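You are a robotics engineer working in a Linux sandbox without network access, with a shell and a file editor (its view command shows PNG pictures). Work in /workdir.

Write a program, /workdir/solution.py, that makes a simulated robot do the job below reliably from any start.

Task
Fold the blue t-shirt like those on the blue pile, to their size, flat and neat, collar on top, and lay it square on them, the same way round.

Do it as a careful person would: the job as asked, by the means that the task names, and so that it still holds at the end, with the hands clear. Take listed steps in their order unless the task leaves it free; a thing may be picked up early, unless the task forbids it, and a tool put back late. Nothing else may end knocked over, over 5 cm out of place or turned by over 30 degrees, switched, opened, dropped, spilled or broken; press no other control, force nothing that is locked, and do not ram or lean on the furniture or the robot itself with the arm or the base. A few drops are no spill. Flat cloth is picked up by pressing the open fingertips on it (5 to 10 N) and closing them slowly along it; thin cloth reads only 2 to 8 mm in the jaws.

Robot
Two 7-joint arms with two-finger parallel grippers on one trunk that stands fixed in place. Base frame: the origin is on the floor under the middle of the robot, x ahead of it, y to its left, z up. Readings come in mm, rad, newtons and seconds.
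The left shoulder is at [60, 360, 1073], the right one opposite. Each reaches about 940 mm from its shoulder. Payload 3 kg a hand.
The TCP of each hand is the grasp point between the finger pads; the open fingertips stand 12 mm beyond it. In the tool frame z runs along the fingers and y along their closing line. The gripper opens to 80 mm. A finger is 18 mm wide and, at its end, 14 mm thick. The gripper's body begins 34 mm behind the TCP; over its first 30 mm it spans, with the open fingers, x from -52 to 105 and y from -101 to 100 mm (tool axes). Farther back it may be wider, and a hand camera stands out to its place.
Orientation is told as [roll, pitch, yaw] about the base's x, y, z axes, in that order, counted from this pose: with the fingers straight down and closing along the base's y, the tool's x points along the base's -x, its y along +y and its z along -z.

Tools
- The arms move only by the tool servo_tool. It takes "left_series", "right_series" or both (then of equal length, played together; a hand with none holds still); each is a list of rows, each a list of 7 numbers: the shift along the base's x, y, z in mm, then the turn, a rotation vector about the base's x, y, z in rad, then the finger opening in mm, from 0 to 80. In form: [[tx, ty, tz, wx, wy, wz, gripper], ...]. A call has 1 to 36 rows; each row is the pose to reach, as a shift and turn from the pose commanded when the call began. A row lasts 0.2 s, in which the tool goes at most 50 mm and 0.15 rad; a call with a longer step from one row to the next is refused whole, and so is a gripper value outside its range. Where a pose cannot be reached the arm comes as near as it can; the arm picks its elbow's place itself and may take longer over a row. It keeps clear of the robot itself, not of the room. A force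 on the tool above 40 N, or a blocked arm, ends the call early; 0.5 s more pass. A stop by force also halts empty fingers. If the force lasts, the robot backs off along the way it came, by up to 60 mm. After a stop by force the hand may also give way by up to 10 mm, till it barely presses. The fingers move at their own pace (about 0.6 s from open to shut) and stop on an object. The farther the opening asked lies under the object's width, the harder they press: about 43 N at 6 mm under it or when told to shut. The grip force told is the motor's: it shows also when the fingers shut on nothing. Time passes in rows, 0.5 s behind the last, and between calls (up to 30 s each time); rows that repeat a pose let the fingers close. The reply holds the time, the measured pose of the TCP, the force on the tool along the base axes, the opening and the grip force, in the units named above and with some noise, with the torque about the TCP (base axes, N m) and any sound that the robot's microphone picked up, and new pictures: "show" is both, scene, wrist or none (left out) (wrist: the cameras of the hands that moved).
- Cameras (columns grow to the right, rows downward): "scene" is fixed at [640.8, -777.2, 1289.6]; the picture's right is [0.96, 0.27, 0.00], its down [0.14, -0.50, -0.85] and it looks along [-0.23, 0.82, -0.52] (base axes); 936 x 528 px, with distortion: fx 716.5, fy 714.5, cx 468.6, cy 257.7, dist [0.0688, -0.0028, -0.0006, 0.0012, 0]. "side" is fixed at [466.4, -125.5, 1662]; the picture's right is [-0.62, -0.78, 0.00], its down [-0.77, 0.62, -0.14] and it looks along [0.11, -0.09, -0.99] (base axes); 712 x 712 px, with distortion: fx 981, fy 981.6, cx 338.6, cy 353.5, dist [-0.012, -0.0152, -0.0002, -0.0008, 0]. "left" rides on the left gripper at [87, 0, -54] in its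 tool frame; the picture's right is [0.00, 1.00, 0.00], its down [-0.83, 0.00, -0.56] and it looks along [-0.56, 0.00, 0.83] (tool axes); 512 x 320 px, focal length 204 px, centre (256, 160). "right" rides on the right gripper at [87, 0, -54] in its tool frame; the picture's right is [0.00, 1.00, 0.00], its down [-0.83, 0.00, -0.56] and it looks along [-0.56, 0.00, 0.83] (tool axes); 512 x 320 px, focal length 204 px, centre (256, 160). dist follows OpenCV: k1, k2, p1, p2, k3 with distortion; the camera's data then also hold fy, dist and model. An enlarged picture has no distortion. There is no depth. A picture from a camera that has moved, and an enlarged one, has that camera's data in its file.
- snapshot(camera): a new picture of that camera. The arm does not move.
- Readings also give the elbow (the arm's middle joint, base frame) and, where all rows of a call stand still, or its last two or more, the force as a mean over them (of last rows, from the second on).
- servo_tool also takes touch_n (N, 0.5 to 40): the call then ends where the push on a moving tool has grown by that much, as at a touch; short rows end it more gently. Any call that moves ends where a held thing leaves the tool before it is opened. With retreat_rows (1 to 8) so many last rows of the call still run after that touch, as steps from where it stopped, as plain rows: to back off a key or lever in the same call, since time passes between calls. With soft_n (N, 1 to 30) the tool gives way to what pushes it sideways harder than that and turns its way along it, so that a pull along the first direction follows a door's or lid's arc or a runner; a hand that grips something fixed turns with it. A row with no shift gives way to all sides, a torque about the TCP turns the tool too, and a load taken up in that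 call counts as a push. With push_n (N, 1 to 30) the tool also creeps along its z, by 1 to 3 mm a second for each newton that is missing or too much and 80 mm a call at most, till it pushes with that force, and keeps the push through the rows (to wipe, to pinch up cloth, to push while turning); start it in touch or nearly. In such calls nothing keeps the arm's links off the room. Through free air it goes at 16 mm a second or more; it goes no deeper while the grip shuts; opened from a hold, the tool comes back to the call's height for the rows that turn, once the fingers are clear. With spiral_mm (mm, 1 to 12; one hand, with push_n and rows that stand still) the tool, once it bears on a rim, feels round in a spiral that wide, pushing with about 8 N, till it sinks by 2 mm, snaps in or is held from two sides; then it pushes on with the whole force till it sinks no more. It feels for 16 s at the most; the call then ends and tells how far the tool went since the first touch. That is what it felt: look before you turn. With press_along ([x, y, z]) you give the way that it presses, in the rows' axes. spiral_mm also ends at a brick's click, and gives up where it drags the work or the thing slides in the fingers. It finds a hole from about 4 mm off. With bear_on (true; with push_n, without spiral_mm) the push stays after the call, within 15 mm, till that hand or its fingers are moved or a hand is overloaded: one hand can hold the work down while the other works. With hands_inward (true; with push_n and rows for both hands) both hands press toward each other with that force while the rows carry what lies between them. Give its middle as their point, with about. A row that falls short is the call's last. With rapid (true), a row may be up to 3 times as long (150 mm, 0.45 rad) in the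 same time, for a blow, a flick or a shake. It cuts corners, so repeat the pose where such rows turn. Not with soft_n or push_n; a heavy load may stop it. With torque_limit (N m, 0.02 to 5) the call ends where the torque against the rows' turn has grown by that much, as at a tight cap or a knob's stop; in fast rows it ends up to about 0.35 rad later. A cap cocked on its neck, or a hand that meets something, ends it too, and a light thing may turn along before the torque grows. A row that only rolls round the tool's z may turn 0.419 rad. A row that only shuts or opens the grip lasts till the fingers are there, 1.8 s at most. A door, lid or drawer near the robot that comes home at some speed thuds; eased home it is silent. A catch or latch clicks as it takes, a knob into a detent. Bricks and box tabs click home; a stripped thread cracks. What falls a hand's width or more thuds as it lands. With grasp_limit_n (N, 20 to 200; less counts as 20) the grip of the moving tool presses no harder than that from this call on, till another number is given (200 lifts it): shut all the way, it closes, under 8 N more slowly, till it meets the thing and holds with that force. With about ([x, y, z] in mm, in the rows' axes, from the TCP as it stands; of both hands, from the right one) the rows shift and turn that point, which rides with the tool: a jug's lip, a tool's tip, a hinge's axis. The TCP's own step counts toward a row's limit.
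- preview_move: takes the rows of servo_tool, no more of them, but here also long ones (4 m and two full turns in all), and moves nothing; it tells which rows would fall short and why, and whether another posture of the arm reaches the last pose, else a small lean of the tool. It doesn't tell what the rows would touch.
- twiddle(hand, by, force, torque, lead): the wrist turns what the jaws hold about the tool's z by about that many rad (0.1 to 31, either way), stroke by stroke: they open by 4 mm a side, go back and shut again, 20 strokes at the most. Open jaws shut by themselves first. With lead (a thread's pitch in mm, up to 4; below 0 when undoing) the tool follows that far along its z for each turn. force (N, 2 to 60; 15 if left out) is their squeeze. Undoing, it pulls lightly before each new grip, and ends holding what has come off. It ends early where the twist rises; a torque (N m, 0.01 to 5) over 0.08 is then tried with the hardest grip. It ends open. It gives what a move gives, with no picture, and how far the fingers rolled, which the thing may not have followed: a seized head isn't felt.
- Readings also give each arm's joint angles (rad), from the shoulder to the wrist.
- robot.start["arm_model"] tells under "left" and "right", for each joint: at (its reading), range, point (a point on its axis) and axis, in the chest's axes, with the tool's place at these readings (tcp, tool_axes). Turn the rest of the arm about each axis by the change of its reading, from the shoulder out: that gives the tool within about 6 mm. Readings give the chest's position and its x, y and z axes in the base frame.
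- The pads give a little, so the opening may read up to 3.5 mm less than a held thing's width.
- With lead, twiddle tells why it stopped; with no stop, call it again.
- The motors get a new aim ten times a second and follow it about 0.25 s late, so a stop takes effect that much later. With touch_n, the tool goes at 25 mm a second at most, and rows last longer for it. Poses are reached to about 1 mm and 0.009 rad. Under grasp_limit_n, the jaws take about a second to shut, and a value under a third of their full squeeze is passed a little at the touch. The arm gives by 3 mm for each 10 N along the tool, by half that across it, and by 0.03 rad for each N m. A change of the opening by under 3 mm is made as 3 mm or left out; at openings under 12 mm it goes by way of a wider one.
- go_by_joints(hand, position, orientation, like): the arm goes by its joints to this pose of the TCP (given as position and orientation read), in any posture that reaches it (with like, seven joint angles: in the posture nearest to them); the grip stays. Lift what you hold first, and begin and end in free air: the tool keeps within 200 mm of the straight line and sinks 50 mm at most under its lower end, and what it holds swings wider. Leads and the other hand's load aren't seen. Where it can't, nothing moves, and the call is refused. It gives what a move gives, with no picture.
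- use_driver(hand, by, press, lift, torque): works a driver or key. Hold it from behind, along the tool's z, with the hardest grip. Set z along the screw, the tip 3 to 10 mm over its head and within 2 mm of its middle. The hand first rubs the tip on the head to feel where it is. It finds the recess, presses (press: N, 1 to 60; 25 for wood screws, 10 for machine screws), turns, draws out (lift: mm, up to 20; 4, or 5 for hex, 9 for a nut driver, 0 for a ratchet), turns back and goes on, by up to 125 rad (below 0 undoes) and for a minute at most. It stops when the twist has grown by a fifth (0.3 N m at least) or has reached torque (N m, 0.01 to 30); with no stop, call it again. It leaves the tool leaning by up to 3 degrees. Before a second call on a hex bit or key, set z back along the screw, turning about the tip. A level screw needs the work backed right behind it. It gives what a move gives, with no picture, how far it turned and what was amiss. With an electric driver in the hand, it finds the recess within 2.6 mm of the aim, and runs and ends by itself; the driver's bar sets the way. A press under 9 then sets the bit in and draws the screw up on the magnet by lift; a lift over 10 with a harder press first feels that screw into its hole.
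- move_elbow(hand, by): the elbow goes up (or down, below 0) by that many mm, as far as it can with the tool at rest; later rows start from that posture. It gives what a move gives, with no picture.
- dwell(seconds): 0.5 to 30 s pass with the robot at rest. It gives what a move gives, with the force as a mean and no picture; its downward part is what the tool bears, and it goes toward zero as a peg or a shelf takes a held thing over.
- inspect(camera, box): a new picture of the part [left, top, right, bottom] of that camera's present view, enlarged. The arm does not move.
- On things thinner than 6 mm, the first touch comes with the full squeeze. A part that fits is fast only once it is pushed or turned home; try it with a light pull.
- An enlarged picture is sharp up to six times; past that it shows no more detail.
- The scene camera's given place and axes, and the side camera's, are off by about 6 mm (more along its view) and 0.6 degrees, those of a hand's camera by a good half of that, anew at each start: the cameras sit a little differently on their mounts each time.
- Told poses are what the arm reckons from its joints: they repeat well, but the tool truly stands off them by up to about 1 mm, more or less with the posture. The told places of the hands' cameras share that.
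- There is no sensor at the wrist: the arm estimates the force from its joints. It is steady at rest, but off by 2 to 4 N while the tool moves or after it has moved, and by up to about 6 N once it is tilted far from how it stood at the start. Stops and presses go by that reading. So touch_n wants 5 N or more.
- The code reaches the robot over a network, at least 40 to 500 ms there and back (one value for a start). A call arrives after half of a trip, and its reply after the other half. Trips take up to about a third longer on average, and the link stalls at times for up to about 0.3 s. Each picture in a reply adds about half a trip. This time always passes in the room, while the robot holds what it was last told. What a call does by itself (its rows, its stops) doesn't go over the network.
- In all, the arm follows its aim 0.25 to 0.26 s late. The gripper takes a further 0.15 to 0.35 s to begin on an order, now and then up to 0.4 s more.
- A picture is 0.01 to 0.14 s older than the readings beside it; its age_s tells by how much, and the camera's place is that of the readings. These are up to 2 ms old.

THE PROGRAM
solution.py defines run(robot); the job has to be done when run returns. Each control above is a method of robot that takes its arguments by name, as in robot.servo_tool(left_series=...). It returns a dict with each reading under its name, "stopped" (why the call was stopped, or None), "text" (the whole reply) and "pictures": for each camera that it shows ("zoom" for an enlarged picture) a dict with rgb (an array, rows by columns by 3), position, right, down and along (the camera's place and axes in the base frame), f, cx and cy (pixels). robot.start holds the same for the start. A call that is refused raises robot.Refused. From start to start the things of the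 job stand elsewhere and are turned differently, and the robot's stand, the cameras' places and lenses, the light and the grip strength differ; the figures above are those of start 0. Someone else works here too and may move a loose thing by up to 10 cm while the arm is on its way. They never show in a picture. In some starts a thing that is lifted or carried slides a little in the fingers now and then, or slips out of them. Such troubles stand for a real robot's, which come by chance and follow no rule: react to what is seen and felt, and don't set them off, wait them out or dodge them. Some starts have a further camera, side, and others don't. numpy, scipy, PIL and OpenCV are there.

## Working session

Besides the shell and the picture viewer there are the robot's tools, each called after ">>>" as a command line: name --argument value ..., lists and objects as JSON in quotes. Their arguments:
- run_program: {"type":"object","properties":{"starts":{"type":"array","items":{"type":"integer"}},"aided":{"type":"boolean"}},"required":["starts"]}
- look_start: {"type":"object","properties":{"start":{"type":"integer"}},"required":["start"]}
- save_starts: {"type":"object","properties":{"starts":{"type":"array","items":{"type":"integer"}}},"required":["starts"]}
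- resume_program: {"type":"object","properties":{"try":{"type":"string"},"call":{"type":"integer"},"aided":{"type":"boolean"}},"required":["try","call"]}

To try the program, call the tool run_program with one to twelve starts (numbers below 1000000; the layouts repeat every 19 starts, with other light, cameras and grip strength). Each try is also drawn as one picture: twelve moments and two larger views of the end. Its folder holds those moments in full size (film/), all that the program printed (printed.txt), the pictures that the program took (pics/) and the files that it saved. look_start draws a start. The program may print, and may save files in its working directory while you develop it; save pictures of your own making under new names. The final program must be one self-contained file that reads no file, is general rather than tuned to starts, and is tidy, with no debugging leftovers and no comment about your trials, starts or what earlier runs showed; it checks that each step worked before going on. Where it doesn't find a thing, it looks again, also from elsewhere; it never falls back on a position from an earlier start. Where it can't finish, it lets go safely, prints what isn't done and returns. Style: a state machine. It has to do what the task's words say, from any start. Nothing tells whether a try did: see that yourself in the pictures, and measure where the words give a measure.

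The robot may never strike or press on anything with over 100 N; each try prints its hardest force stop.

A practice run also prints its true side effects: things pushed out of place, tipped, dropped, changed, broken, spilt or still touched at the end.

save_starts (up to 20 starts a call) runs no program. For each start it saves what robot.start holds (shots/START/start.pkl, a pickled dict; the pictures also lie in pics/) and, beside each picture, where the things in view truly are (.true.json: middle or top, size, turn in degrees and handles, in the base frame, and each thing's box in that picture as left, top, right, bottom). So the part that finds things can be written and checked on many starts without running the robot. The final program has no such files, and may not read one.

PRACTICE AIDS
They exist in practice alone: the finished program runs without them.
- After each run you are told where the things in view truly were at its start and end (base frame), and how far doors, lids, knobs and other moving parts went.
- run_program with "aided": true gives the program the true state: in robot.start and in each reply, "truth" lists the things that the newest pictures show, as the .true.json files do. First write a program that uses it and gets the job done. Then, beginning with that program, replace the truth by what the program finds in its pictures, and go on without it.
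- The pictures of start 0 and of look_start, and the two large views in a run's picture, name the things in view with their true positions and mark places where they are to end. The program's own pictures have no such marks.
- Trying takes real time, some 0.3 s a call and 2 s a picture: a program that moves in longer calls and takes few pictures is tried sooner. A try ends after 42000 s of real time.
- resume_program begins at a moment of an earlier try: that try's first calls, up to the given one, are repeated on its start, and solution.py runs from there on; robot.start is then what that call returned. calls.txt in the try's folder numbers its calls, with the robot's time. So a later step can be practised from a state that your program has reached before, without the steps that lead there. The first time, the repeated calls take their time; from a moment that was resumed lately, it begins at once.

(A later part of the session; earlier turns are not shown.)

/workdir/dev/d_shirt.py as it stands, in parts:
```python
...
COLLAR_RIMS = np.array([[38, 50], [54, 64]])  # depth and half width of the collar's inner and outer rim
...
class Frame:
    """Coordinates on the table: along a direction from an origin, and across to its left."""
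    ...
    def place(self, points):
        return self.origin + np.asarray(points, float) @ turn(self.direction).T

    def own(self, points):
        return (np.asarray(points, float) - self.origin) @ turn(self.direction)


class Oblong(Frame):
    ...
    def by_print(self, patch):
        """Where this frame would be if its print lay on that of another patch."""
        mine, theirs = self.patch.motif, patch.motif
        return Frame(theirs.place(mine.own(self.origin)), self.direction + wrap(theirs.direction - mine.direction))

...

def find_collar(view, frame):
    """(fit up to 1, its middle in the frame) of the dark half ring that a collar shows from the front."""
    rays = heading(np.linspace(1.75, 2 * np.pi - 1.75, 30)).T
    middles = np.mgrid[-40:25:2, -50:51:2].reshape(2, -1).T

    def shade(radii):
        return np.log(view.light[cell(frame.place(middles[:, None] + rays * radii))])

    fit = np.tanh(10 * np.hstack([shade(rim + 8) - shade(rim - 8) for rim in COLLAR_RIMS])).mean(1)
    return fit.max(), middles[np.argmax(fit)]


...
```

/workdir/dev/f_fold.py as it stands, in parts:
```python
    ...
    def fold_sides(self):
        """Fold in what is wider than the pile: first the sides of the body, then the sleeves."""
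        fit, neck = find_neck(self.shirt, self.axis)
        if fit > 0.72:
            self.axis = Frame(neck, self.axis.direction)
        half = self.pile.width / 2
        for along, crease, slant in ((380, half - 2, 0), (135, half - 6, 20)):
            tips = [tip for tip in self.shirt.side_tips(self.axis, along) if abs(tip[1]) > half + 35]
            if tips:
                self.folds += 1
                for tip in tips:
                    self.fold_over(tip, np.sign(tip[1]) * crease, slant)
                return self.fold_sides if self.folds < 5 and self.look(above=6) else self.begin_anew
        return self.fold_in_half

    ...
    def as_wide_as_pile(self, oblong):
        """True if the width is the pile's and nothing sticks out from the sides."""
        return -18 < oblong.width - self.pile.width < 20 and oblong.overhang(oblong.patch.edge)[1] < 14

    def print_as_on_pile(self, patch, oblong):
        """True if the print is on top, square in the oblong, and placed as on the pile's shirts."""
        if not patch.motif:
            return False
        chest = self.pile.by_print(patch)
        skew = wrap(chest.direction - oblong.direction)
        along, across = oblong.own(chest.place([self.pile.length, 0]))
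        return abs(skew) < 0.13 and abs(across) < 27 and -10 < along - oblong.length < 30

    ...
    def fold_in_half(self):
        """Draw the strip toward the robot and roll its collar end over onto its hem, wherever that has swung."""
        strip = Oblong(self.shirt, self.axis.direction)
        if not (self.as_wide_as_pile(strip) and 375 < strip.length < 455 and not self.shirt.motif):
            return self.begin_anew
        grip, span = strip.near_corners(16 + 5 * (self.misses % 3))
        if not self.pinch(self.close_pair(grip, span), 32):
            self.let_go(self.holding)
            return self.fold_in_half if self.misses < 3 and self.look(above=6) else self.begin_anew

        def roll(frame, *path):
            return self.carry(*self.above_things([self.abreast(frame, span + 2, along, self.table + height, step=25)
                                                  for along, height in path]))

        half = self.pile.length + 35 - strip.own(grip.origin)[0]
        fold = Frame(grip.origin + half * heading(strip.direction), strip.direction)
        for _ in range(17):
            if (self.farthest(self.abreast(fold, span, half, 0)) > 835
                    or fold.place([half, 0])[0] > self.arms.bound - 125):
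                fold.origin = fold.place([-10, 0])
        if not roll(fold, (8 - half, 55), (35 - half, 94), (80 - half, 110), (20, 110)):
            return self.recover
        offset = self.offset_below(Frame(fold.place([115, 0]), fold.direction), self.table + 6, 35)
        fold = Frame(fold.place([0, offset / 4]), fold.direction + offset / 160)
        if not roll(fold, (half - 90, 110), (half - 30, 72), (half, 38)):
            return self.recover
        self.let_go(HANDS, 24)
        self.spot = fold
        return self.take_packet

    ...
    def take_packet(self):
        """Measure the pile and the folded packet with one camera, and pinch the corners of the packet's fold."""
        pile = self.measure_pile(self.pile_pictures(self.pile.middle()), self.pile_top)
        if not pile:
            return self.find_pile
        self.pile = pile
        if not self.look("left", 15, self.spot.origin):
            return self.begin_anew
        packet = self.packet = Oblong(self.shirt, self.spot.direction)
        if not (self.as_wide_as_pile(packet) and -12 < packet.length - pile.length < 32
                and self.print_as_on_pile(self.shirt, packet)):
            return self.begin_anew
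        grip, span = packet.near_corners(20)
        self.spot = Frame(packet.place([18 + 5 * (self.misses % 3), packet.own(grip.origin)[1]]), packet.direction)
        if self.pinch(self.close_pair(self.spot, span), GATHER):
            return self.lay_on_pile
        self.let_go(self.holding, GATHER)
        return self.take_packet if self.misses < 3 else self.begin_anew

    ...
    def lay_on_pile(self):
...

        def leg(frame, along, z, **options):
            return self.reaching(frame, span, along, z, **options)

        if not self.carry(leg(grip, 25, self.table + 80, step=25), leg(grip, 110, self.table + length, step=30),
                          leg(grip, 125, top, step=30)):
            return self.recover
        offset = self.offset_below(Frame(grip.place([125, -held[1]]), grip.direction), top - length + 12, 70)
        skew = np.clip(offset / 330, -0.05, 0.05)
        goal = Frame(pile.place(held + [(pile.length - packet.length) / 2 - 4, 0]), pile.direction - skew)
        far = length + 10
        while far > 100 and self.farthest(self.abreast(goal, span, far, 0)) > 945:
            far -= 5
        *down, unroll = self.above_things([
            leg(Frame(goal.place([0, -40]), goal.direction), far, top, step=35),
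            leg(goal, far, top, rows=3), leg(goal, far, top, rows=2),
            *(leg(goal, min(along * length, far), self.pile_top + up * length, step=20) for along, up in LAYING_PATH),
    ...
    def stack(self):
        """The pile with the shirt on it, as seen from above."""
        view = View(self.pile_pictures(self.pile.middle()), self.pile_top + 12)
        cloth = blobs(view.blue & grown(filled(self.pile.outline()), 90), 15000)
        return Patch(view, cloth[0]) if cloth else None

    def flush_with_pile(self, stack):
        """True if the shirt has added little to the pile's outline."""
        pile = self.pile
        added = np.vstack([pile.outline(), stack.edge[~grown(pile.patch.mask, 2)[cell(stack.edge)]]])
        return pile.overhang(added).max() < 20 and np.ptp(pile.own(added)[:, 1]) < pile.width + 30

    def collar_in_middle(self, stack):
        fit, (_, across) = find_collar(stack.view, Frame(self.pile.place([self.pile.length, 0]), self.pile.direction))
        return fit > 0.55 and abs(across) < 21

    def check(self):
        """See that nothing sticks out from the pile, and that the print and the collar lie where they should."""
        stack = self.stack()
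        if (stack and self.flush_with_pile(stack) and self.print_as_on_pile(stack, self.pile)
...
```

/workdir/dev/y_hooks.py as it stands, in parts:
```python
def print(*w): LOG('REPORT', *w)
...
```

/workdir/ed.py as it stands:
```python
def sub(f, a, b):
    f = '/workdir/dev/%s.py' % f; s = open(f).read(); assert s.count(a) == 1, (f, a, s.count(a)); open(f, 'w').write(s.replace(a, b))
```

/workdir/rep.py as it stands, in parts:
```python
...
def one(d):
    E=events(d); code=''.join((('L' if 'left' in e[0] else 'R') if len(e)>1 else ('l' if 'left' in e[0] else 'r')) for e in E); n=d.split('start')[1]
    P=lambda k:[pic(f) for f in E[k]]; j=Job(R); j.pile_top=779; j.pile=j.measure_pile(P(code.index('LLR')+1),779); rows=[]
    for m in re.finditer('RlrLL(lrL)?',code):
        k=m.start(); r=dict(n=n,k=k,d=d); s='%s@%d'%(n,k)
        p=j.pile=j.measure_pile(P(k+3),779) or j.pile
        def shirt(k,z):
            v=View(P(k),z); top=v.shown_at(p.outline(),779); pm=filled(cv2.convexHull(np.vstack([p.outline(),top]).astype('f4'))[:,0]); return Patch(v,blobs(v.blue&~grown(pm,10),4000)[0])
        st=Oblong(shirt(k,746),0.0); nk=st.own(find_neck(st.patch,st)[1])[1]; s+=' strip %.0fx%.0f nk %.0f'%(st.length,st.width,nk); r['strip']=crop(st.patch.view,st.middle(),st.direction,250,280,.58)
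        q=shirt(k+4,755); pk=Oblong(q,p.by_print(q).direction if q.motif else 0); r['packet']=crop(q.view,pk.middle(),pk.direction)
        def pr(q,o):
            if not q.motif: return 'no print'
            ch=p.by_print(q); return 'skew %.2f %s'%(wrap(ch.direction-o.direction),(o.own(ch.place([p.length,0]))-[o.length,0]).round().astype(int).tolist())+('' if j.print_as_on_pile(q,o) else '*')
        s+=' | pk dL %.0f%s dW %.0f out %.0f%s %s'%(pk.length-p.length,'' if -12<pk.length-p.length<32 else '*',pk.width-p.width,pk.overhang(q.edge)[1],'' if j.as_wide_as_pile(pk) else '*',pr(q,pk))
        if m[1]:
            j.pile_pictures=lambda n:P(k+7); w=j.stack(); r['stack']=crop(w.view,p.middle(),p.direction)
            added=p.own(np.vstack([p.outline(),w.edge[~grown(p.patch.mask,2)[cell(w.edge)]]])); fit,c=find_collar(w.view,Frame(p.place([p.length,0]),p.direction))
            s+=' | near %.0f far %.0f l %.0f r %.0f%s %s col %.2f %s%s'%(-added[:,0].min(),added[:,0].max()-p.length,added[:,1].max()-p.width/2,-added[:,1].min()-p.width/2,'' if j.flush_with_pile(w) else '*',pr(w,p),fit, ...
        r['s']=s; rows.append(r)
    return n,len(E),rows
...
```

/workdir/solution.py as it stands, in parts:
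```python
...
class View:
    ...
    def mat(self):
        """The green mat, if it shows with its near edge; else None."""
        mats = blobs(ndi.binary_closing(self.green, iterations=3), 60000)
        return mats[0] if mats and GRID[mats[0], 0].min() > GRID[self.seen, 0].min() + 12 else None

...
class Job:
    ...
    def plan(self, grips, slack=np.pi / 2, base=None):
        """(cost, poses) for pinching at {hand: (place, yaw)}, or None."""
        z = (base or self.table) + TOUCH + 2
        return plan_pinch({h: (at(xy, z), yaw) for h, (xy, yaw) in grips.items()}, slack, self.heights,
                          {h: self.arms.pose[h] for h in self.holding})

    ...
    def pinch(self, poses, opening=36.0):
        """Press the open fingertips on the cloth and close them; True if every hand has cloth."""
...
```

View /workdir/v/a.jpg

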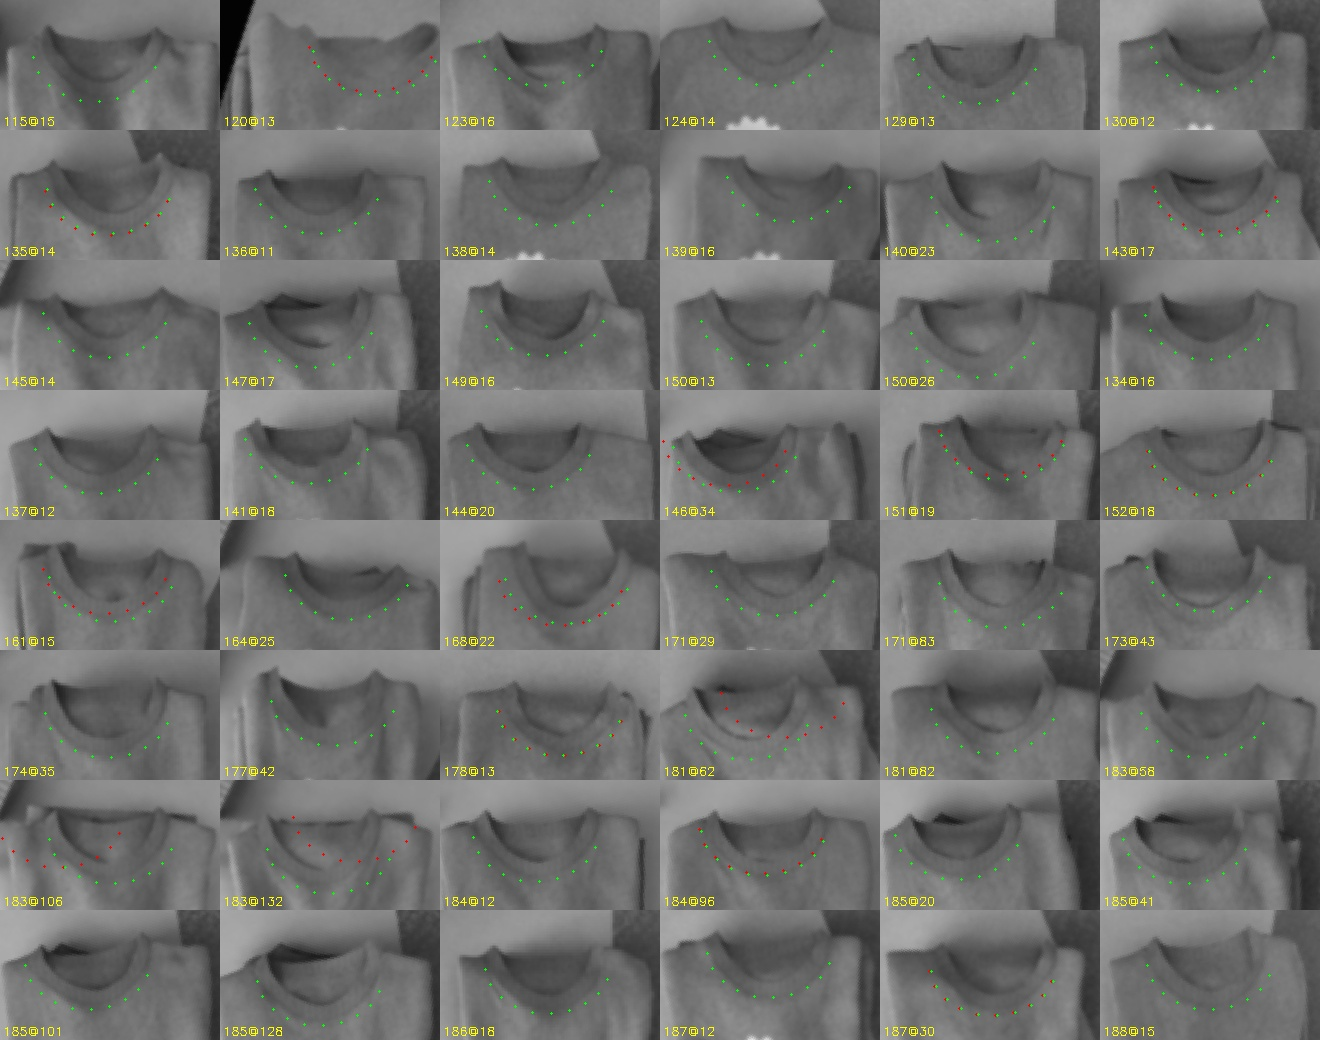

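```bash
cd /workdir && cat runs/037_*/printed.txt | grep -B1 -E "begin anew|recover|misreading" | grep -v "^--" | paste - - | sort | uniq -c | sort -rn | head -20; cat runs/037_*/printed.txt | sort | uniq -c | sort -rn
cp -r dev dev_037
python3 - <<'EOF'
from ed import sub
sub('d_shirt','''def find_collar(view, frame):
    """(fit up to 1, its middle in the frame) of the dark half ring that a collar shows from the front."""''','''def find_collar(view, frame, expected):
    """(fit up to 1, its middle in the frame) of the dark half ring that a collar shows from the front."""''')
sub('d_shirt','''for rim in COLLAR_RIMS])).mean(1)
''','''for rim in COLLAR_RIMS])).mean(1)
    fit -= (np.linalg.norm(middles - frame.own(expected), axis=1) / 90) ** 2
''')
sub('f_fold','''    def collar_in_middle(self, stack):
        fit, (_, across) = find_collar(stack.view, Frame(self.pile.place([self.pile.length, 0]), self.pile.direction))
        return fit > 0.55 and abs(across) < 21
''','''    def collar_in_middle(self, stack):
        """True if the collar, looked for above the print, shows in the middle of the pile's end."""
        pile = self.pile
        fit, (_, across) = find_collar(stack.view, Frame(pile.place([pile.length, 0]), pile.direction),
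                                       pile.by_print(stack).place([pile.length - 18, 0]))
        return fit > 0.3 and abs(across) < 21
''')
sub('f_fold','(135, half - 6, 20)','(135, half - 10, 17)')
sub('f_fold','return -18 < oblong.width - self.pile.width < 20 and','return -22 < oblong.width - self.pile.width < 20 and')
sub('f_fold','''    def print_as_on_pile(self, patch, oblong):''','''    def print_as_on_pile(self, patch, oblong, slack=1.0):''')
sub('f_fold','''        return abs(skew) < 0.13 and abs(across) < 27 and -10 < along - oblong.length < 30''','''        return max(abs(skew) / 0.13, abs(across) / 27, abs(along - oblong.length - 9) / 21) < slack''')
sub('f_fold','''-12 < packet.length - pile.length < 32
                and self.print_as_on_pile(self.shirt, packet)):''','''-16 < packet.length - pile.length < 30
                and self.print_as_on_pile(self.shirt, packet, 1.3)):''')
sub('f_fold','half = self.pile.length + 35 -','half = self.pile.length + 38 -')
sub('f_fold','skew = np.clip(offset / 330, -0.05, 0.05)','skew = np.clip(offset / 400, -0.05, 0.05) + LAYING_DRIFT')
sub('f_fold','< pile.width + 30','< pile.width + 28')
sub('e_job','''RISES = ''','''LAYING_DRIFT = 0.012  # allowance for the packet's turning left as it is laid
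RISES = ''')
EOF
sed -n '/^def run/,$p' dev/f_fold.py; cat mk.sh; sed -n 1,40p fake.py
```

```text
      9 Step: clear pile	Step: recover
      8 Step: take packet	Step: begin anew
      7 Step: spread	Step: recover
      3 Step: hang by hem	Step: recover
      2 Step: fold in half	Step: recover
      2 Step: fold in half	Step: begin anew
      1 Step: draw out	Step: recover
    261 Step: assess
    138 Step: spread
    104 Step: draw out
    103 Step: take tail
    103 Step: fold sides
     89 Step: hang by hem
     61 Step: hang by corner
     59 Step: lay away
     37 Step: fold in half
     29 Step: take packet
     23 Step: lay sideways
     22 Step: recover
     21 Step: lay on pile
     21 Step: check
     12 Step: survey
     12 Step: find pile
     10 Step: begin anew
     10 Done: the shirt lies folded on the pile.
      9 Step: clear pile
      2 Not done: the folded shirt does not lie square on the pile.
def run(robot):
    job = Job(robot)
    state = job.survey
    while state:
        print("Step:", state.__name__.replace("_", " "))
        try:
            state = state()
        except (ValueError, IndexError):  # an outline that cannot be measured
            state = job.after_misreading
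    job.let_go(job.holding)
    job.go({})
#!/bin/sh
# mk.sh parts... : concatenate dev parts into solution.py
cd /workdir; cat dev/a_geom.py dev/b_arms.py dev/c_eyes.py > solution.py
for f in "$@"; do cat dev/$f.py >> solution.py; done
python3 -m py_compile solution.py
# kinematic stand-in: python3 fake.py RUNDIR view numbers...   (views are shown in turn after each pinch)
import sys, glob, os, pickle, cv2, numpy as np
from scipy.spatial.transform import Rotation as R
D = os.path.abspath(sys.argv[1]); seq = [int(a) for a in sys.argv[2:]]
os.makedirs('/tmp/fk', exist_ok=True); os.chdir('/tmp/fk'); os.system('rm -f /tmp/fk/*')
G = {}; exec(open('/workdir/solution.py').read(), G)
DOWN = np.diag([-1., 1, -1])
class Fake:
    class Refused(Exception): pass
    def __init__(s):
        s.p = {'left': np.array([478., 82, 1003]), 'right': np.array([375., -393, 1009])}; s.R = {h: np.eye(3) for h in s.p}; s.g = {h: 80. for h in s.p}
        s.t = 0; s.k = 0; s.mingap = 999; s.start = s.reply()
    def pose(s, h):
        ax = s.R[h] @ DOWN; lean = G['unit'](ax[:2, 2]) * np.arccos(np.clip(-ax[2, 2], -1, 1))
        sp = R.from_rotvec([lean[1], -lean[0], 0]).as_matrix().T @ ax @ DOWN
        return np.array([*s.p[h], G['angle'](sp[:2, 0]), *lean, 0])
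    def reply(s, stopped=None):
        r = dict(time_s=s.t, stopped=stopped, text='', pictures={})
        for h in s.p:
            r[h+'_position'] = s.p[h].tolist(); r[h+'_orientation'] = R.from_matrix(s.R[h]).as_euler('xyz').tolist(); r[h+'_grip_width'] = max(s.g[h], 3.)
            r[h+'_elbow'] = G['balls'](h, s.pose(h))[-1, :3]; r[h+'_joint angles'] = [0]*7; r[h+'_contact_force'] = [0, 0, 0]
        return r
    def servo_tool(s, show=None, touch_n=None, push_n=None, rapid=False, **kw):
        ser = {h: np.array(kw[h+'_series']) for h in s.p if h+'_series' in kw}; p0 = dict(s.p); R0 = dict(s.R); m = 3 if rapid else 1
        if push_n: s.k = min(s.k+1, len(seq)-1)
        for h, a in ser.items():
            assert len(a) <= 36
            st = np.linalg.norm(np.diff(np.vstack([[0]*3, a[:, :3]]), axis=0), axis=1).max(); assert st <= 50*m, ('step', st)
            rs = R.from_rotvec(np.vstack([[0]*3, a[:, 3:6]])); assert (rs[1:]*rs[:-1].inv()).magnitude().max() <= .15*m, 'turn'
        for k in range(len(next(iter(ser.values())))):
            s.t += .2
            for h, a in ser.items():
                s.p[h] = p0[h] + a[k, :3]; s.R[h] = R.from_rotvec(a[k, 3:6]).as_matrix() @ R0[h]; s.g[h] = a[k, 6]
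                st = G['stretch'](h, s.pose(h))
                if not 255 < st < 712: G['LOG']('   ?? reach', h, s.p[h].round(), round(st))
            gp = G['gap'](*(G['balls'](h, s.pose(h)) for h in s.p))
            if gp < 10: G['LOG']('   ?? gap', round(gp), s.p['left'].round(), s.p['right'].round())
            if touch_n:
                for h in ser:
                    fl = 753 + (16 if G['CUR']['state'] in ('find_pile', 'check', 'lay_again') else 0)
```

```bash
cd /workdir && python3 - <<'EOF'
from ed import sub
sub('f_fold','''        print("Step:", state.__name__.replace("_", " "))
''','')
sub('f_fold','''        """A fold has gone wrong: open the shirt again."""
''','''        print("A fold has gone wrong: opening the shirt again.")
''')
sub('f_fold','''        self.pinch(plan[1], 50)
''','''        print("The shirt does not lie square on the pile: taking it off.")
        self.pinch(plan[1], 50)
''')
sub('e_job','''        """After a slip or a stop, put the shirt down on the free part of the mat."""
''','''        """After a slip or a stop, put the shirt down on the free part of the mat."""
        print("Putting the shirt down to take it anew.")
''')
EOF
./mk.sh d_shirt e_job f_fold; python3 lint.py; cat offl.py
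sed -i 's/fit,c=find_collar(w.view,Frame(p.place(\[p.length,0\]),p.direction))/fit,c=find_collar(w.view,Frame(p.place([p.length,0]),p.direction),p.by_print(w).place([p.length-18,0]) if w.motif else p.place([p.length-18,0]))/; s/-12<pk.length-p.length<32/-16<pk.length-p.length<30/; s/if j.collar_in_middle(w)/if w.motif and j.collar_in_middle(w)/; s/j.print_as_on_pile(q,o)/j.print_as_on_pile(q,o,1 if o is p else 1.3)/' rep.py; python3 rep.py 037 | cut -c1-8,28-; diff final_037.py solution.py
```

```text
undefined x
undefined y
set()
# offline helpers: load the program's parts and rebuild Views from saved top views
import sys, glob, re, cv2, numpy as np
src = ''.join(open('/workdir/dev/%s.py' % n).read() for n in ('a_geom', 'b_arms', 'c_eyes', 'd_shirt', 'e_job', 'f_fold'))
exec(src)
def load(f, z=743):
    rgb = cv2.imread(f)[..., ::-1].copy(); rgb[rgb.max(2) < 8] = 0
    pic = dict(rgb=rgb, position=[FAR - 350*CELL, LEFT - 500*CELL, z + 1000.], right=[0, -1, 0], down=[-1, 0, 0], along=[0, 0, -1], f=1000/CELL, cx=500.5, cy=350.5)
    return View([pic], z)
171@29 s pk dL 9 dW 7 out 4 skew -0.06 [13, -9] | near 3 far 4 l 17 r 15* skew -0.06 [6, -13] col 0.72 [-12, -4]
171@83 s| pk dL -6 dW -11 out 3 skew 0.01 [13, 0] | near 3 far 0 l 0 r 13 skew -0.01 [-4, -6] col 0.62 [-24, -12]
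173@43 s pk dL -3 dW 13 out 3 skew 0.03 [8, 6] | near 0 far 3 l 16 r 13* skew 0.03 [-4, 10] col 0.77 [-8, 0]
174@13 s pk dL -13 dW 1 out 4 skew 0.04 [23, 12]
174@35 s pk dL -1 dW 6 out 7 skew -0.05 [7, -8] | near 2 far 3 l 14 r 9 skew 0.01 [-7, 5] col 0.75 [-24, 2]
177@23 s pk dL -4 dW 2 out 3 skew 0.14 [-3, 17]
177@42 s pk dL 5 dW -1 out 2 skew -0.00 [11, -3] | near 0 far 11 l 5 r 1 skew -0.01 [5, -5] col 0.61 [-12, -4]
178@13 s| pk dL 4 dW -6 out 4 skew -0.04 [15, -17] | near 4 far 0 l 4 r 11 skew -0.02 [1, -10] col 0.68 [-22, -10]
181@20 s| pk dL -11 dW 27 out 18* skew 0.12 [38, -17]*
181@46 s| pk dL 21 dW 21 out 7* skew 0.03 [9, -10]
181@62 s| pk dL -10 dW 8 out 4 skew 0.07 [12, 7] | near 0 far 5 l 27 r 7* skew 0.17 [-5, 27]* col 0.61 [-26, 22]*
181@82 s pk dL -2 dW 10 out 5 skew -0.07 [11, -20] | near 2 far 4 l 9 r 15 skew 0.02 [2, -2] col 0.81 [-20, -4]
183@58 s pk dL -7 dW 1 out 5 skew -0.03 [9, -5] | near 0 far 0 l 14 r 16* skew -0.00 [-4, 1] col 0.65 [-24, 6]
183@83 s pk dL 10 dW 1 out 4 skew 0.16 [6, 25]
183@106  | pk dL -10 dW 5 out 5 skew 0.00 [3, -4] | near 0 far 5 l 14 r 16* skew -0.04 [0, -8] col 0.54 [-20, 2]
183@132  | pk dL -4 dW -7 out 3 skew 0.02 [4, 4] | near 0 far 0 l 12 r 12 skew 0.06 [-5, 13] col 0.38 [-30, 0]
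184@12 s| pk dL 11 dW 4 out 2 skew -0.03 [13, -6] | near 3 far 2 l 20 r 3* skew 0.02 [4, 5] col 0.70 [-18, 14]
184@64 s pk dL -3 dW 17 out 2 skew 0.22 [-9, 35]*
184@96 s| pk dL 4 dW 8 out 8 skew -0.04 [13, -12] | near 2 far 1 l 15 r 12 skew 0.03 [3, -2] col 0.69 [-12, 6]
185@20 s pk dL -4 dW 0 out 3 skew -0.01 [15, 10] | near 3 far 5 l 17 r 0 skew 0.10 [4, 31]* col 0.91 [-16, 32]*
185@41 s pk dL -8 dW -6 out 3 skew 0.10 [15, 18] | near 4 far 4 l 10 r 0 skew 0.08 [2, 21] col 0.77 [-20, 24]*
185@66 s| pk dL -17* dW 8 out 3 skew -0.09 [17, -19]
185@83 s pk dL -4 dW 5 out 2 skew 0.15 [7, 26]
185@101 | pk dL 10 dW 6 out 3 skew 0.05 [13, 12] | near 6 far 7 l 18 r 10* skew 0.09 [7, 20] col 0.92 [-16, 22]*
185@128 | pk dL -2 dW 7 out 5 skew -0.02 [8, -4] | near 14 far 0 l 27 r 12* skew 0.05 [-9, 8] col 0.76 [-32, 10]
186@18 s pk dL 6 dW -2 out 3 skew -0.02 [9, -9] | near 5 far 0 l 0 r 19 skew 0.03 [-1, 0] col 0.92 [-20, 2]
187@12 s| pk dL -7 dW 3 out 4 skew -0.01 [17, -13] | near 0 far 10 l 19 r 12* skew -0.02 [10, -11] col 0.84 [-4, 0]
187@30 s| pk dL 1 dW -1 out 6 skew -0.08 [8, -20] | near 0 far 0 l 13 r 4 skew -0.03 [1, -11] col 0.89 [-22, -4]
188@15 s | pk dL 0 dW -1 out 2 skew 0.03 [11, 0] | near 2 far 13 l 11 r 5 skew 0.03 [1, 5] col 0.64 [-16, 0]
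625c625
< def find_collar(view, frame):
---
> def find_collar(view, frame, expected):
633a634
>     fit -= (np.linalg.norm(middles - frame.own(expected), axis=1) / 90) ** 2
675a677
> LAYING_DRIFT = 0.012  # allowance for the packet's turning left as it is laid
1145a1148
>         print("Putting the shirt down to take it anew.")
1231c1234
<         for along, crease, slant in ((380, half - 2, 0), (135, half - 6, 20)):
---
>         for along, crease, slant in ((380, half - 2, 0), (135, half - 10, 17)):
1241c1244
<         """A fold has gone wrong: open the shirt again."""
---
>         print("A fold has gone wrong: opening the shirt again.")
1249c1252
<         return -18 < oblong.width - self.pile.width < 20 and oblong.overhang(oblong.patch.edge)[1] < 14
---
>         return -22 < oblong.width - self.pile.width < 20 and oblong.overhang(oblong.patch.edge)[1] < 14
1251c1254
<     def print_as_on_pile(self, patch, oblong):
---
>     def print_as_on_pile(self, patch, oblong, slack=1.0):
1258c1261
<         return abs(skew) < 0.13 and abs(across) < 27 and -10 < along - oblong.length < 30
---
>         return max(abs(skew) / 0.13, abs(across) / 27, abs(along - oblong.length - 9) / 21) < slack
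1291c1294
<         half = self.pile.length + 35 - strip.own(grip.origin)[0]
---
>         half = self.pile.length + 38 - strip.own(grip.origin)[0]
1318,1319c1321,1322
<         if not (self.as_wide_as_pile(packet) and -12 < packet.length - pile.length < 32
<                 and self.print_as_on_pile(self.shirt, packet)):
---
>         if not (self.as_wide_as_pile(packet) and -16 < packet.length - pile.length < 30
>                 and self.print_as_on_pile(self.shirt, packet, 1.3)):
1352c1355
<         skew = np.clip(offset / 330, -0.05, 0.05)
---
>         skew = np.clip(offset / 400, -0.05, 0.05) + LAYING_DRIFT
1379c1382
<         return pile.overhang(added).max() < 20 and np.ptp(pile.own(added)[:, 1]) < pile.width + 30
---
>         return pile.overhang(added).max() < 20 and np.ptp(pile.own(added)[:, 1]) < pile.width + 28
1382,1383c1385,1389
<         fit, (_, across) = find_collar(stack.view, Frame(self.pile.place([self.pile.length, 0]), self.pile.direction))
<         return fit > 0.55 and abs(across) < 21
---
>         """True if the collar, looked for above the print, shows in the middle of the pile's end."""
>         pile = self.pile
>         fit, (_, across) = find_collar(stack.view, Frame(pile.place([pile.length, 0]), pile.direction),
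>                                        pile.by_print(stack).place([pile.length - 18, 0]))
>         return fit > 0.3 and abs(across) < 21
1404a1411
>         print("The shirt does not lie square on the pile: taking it off.")
1425d1431
<         print("Step:", state.__name__.replace("_", " "))
```

```bash
cd /workdir && cp solution.py final_038.py
```

```text
(no output)
```

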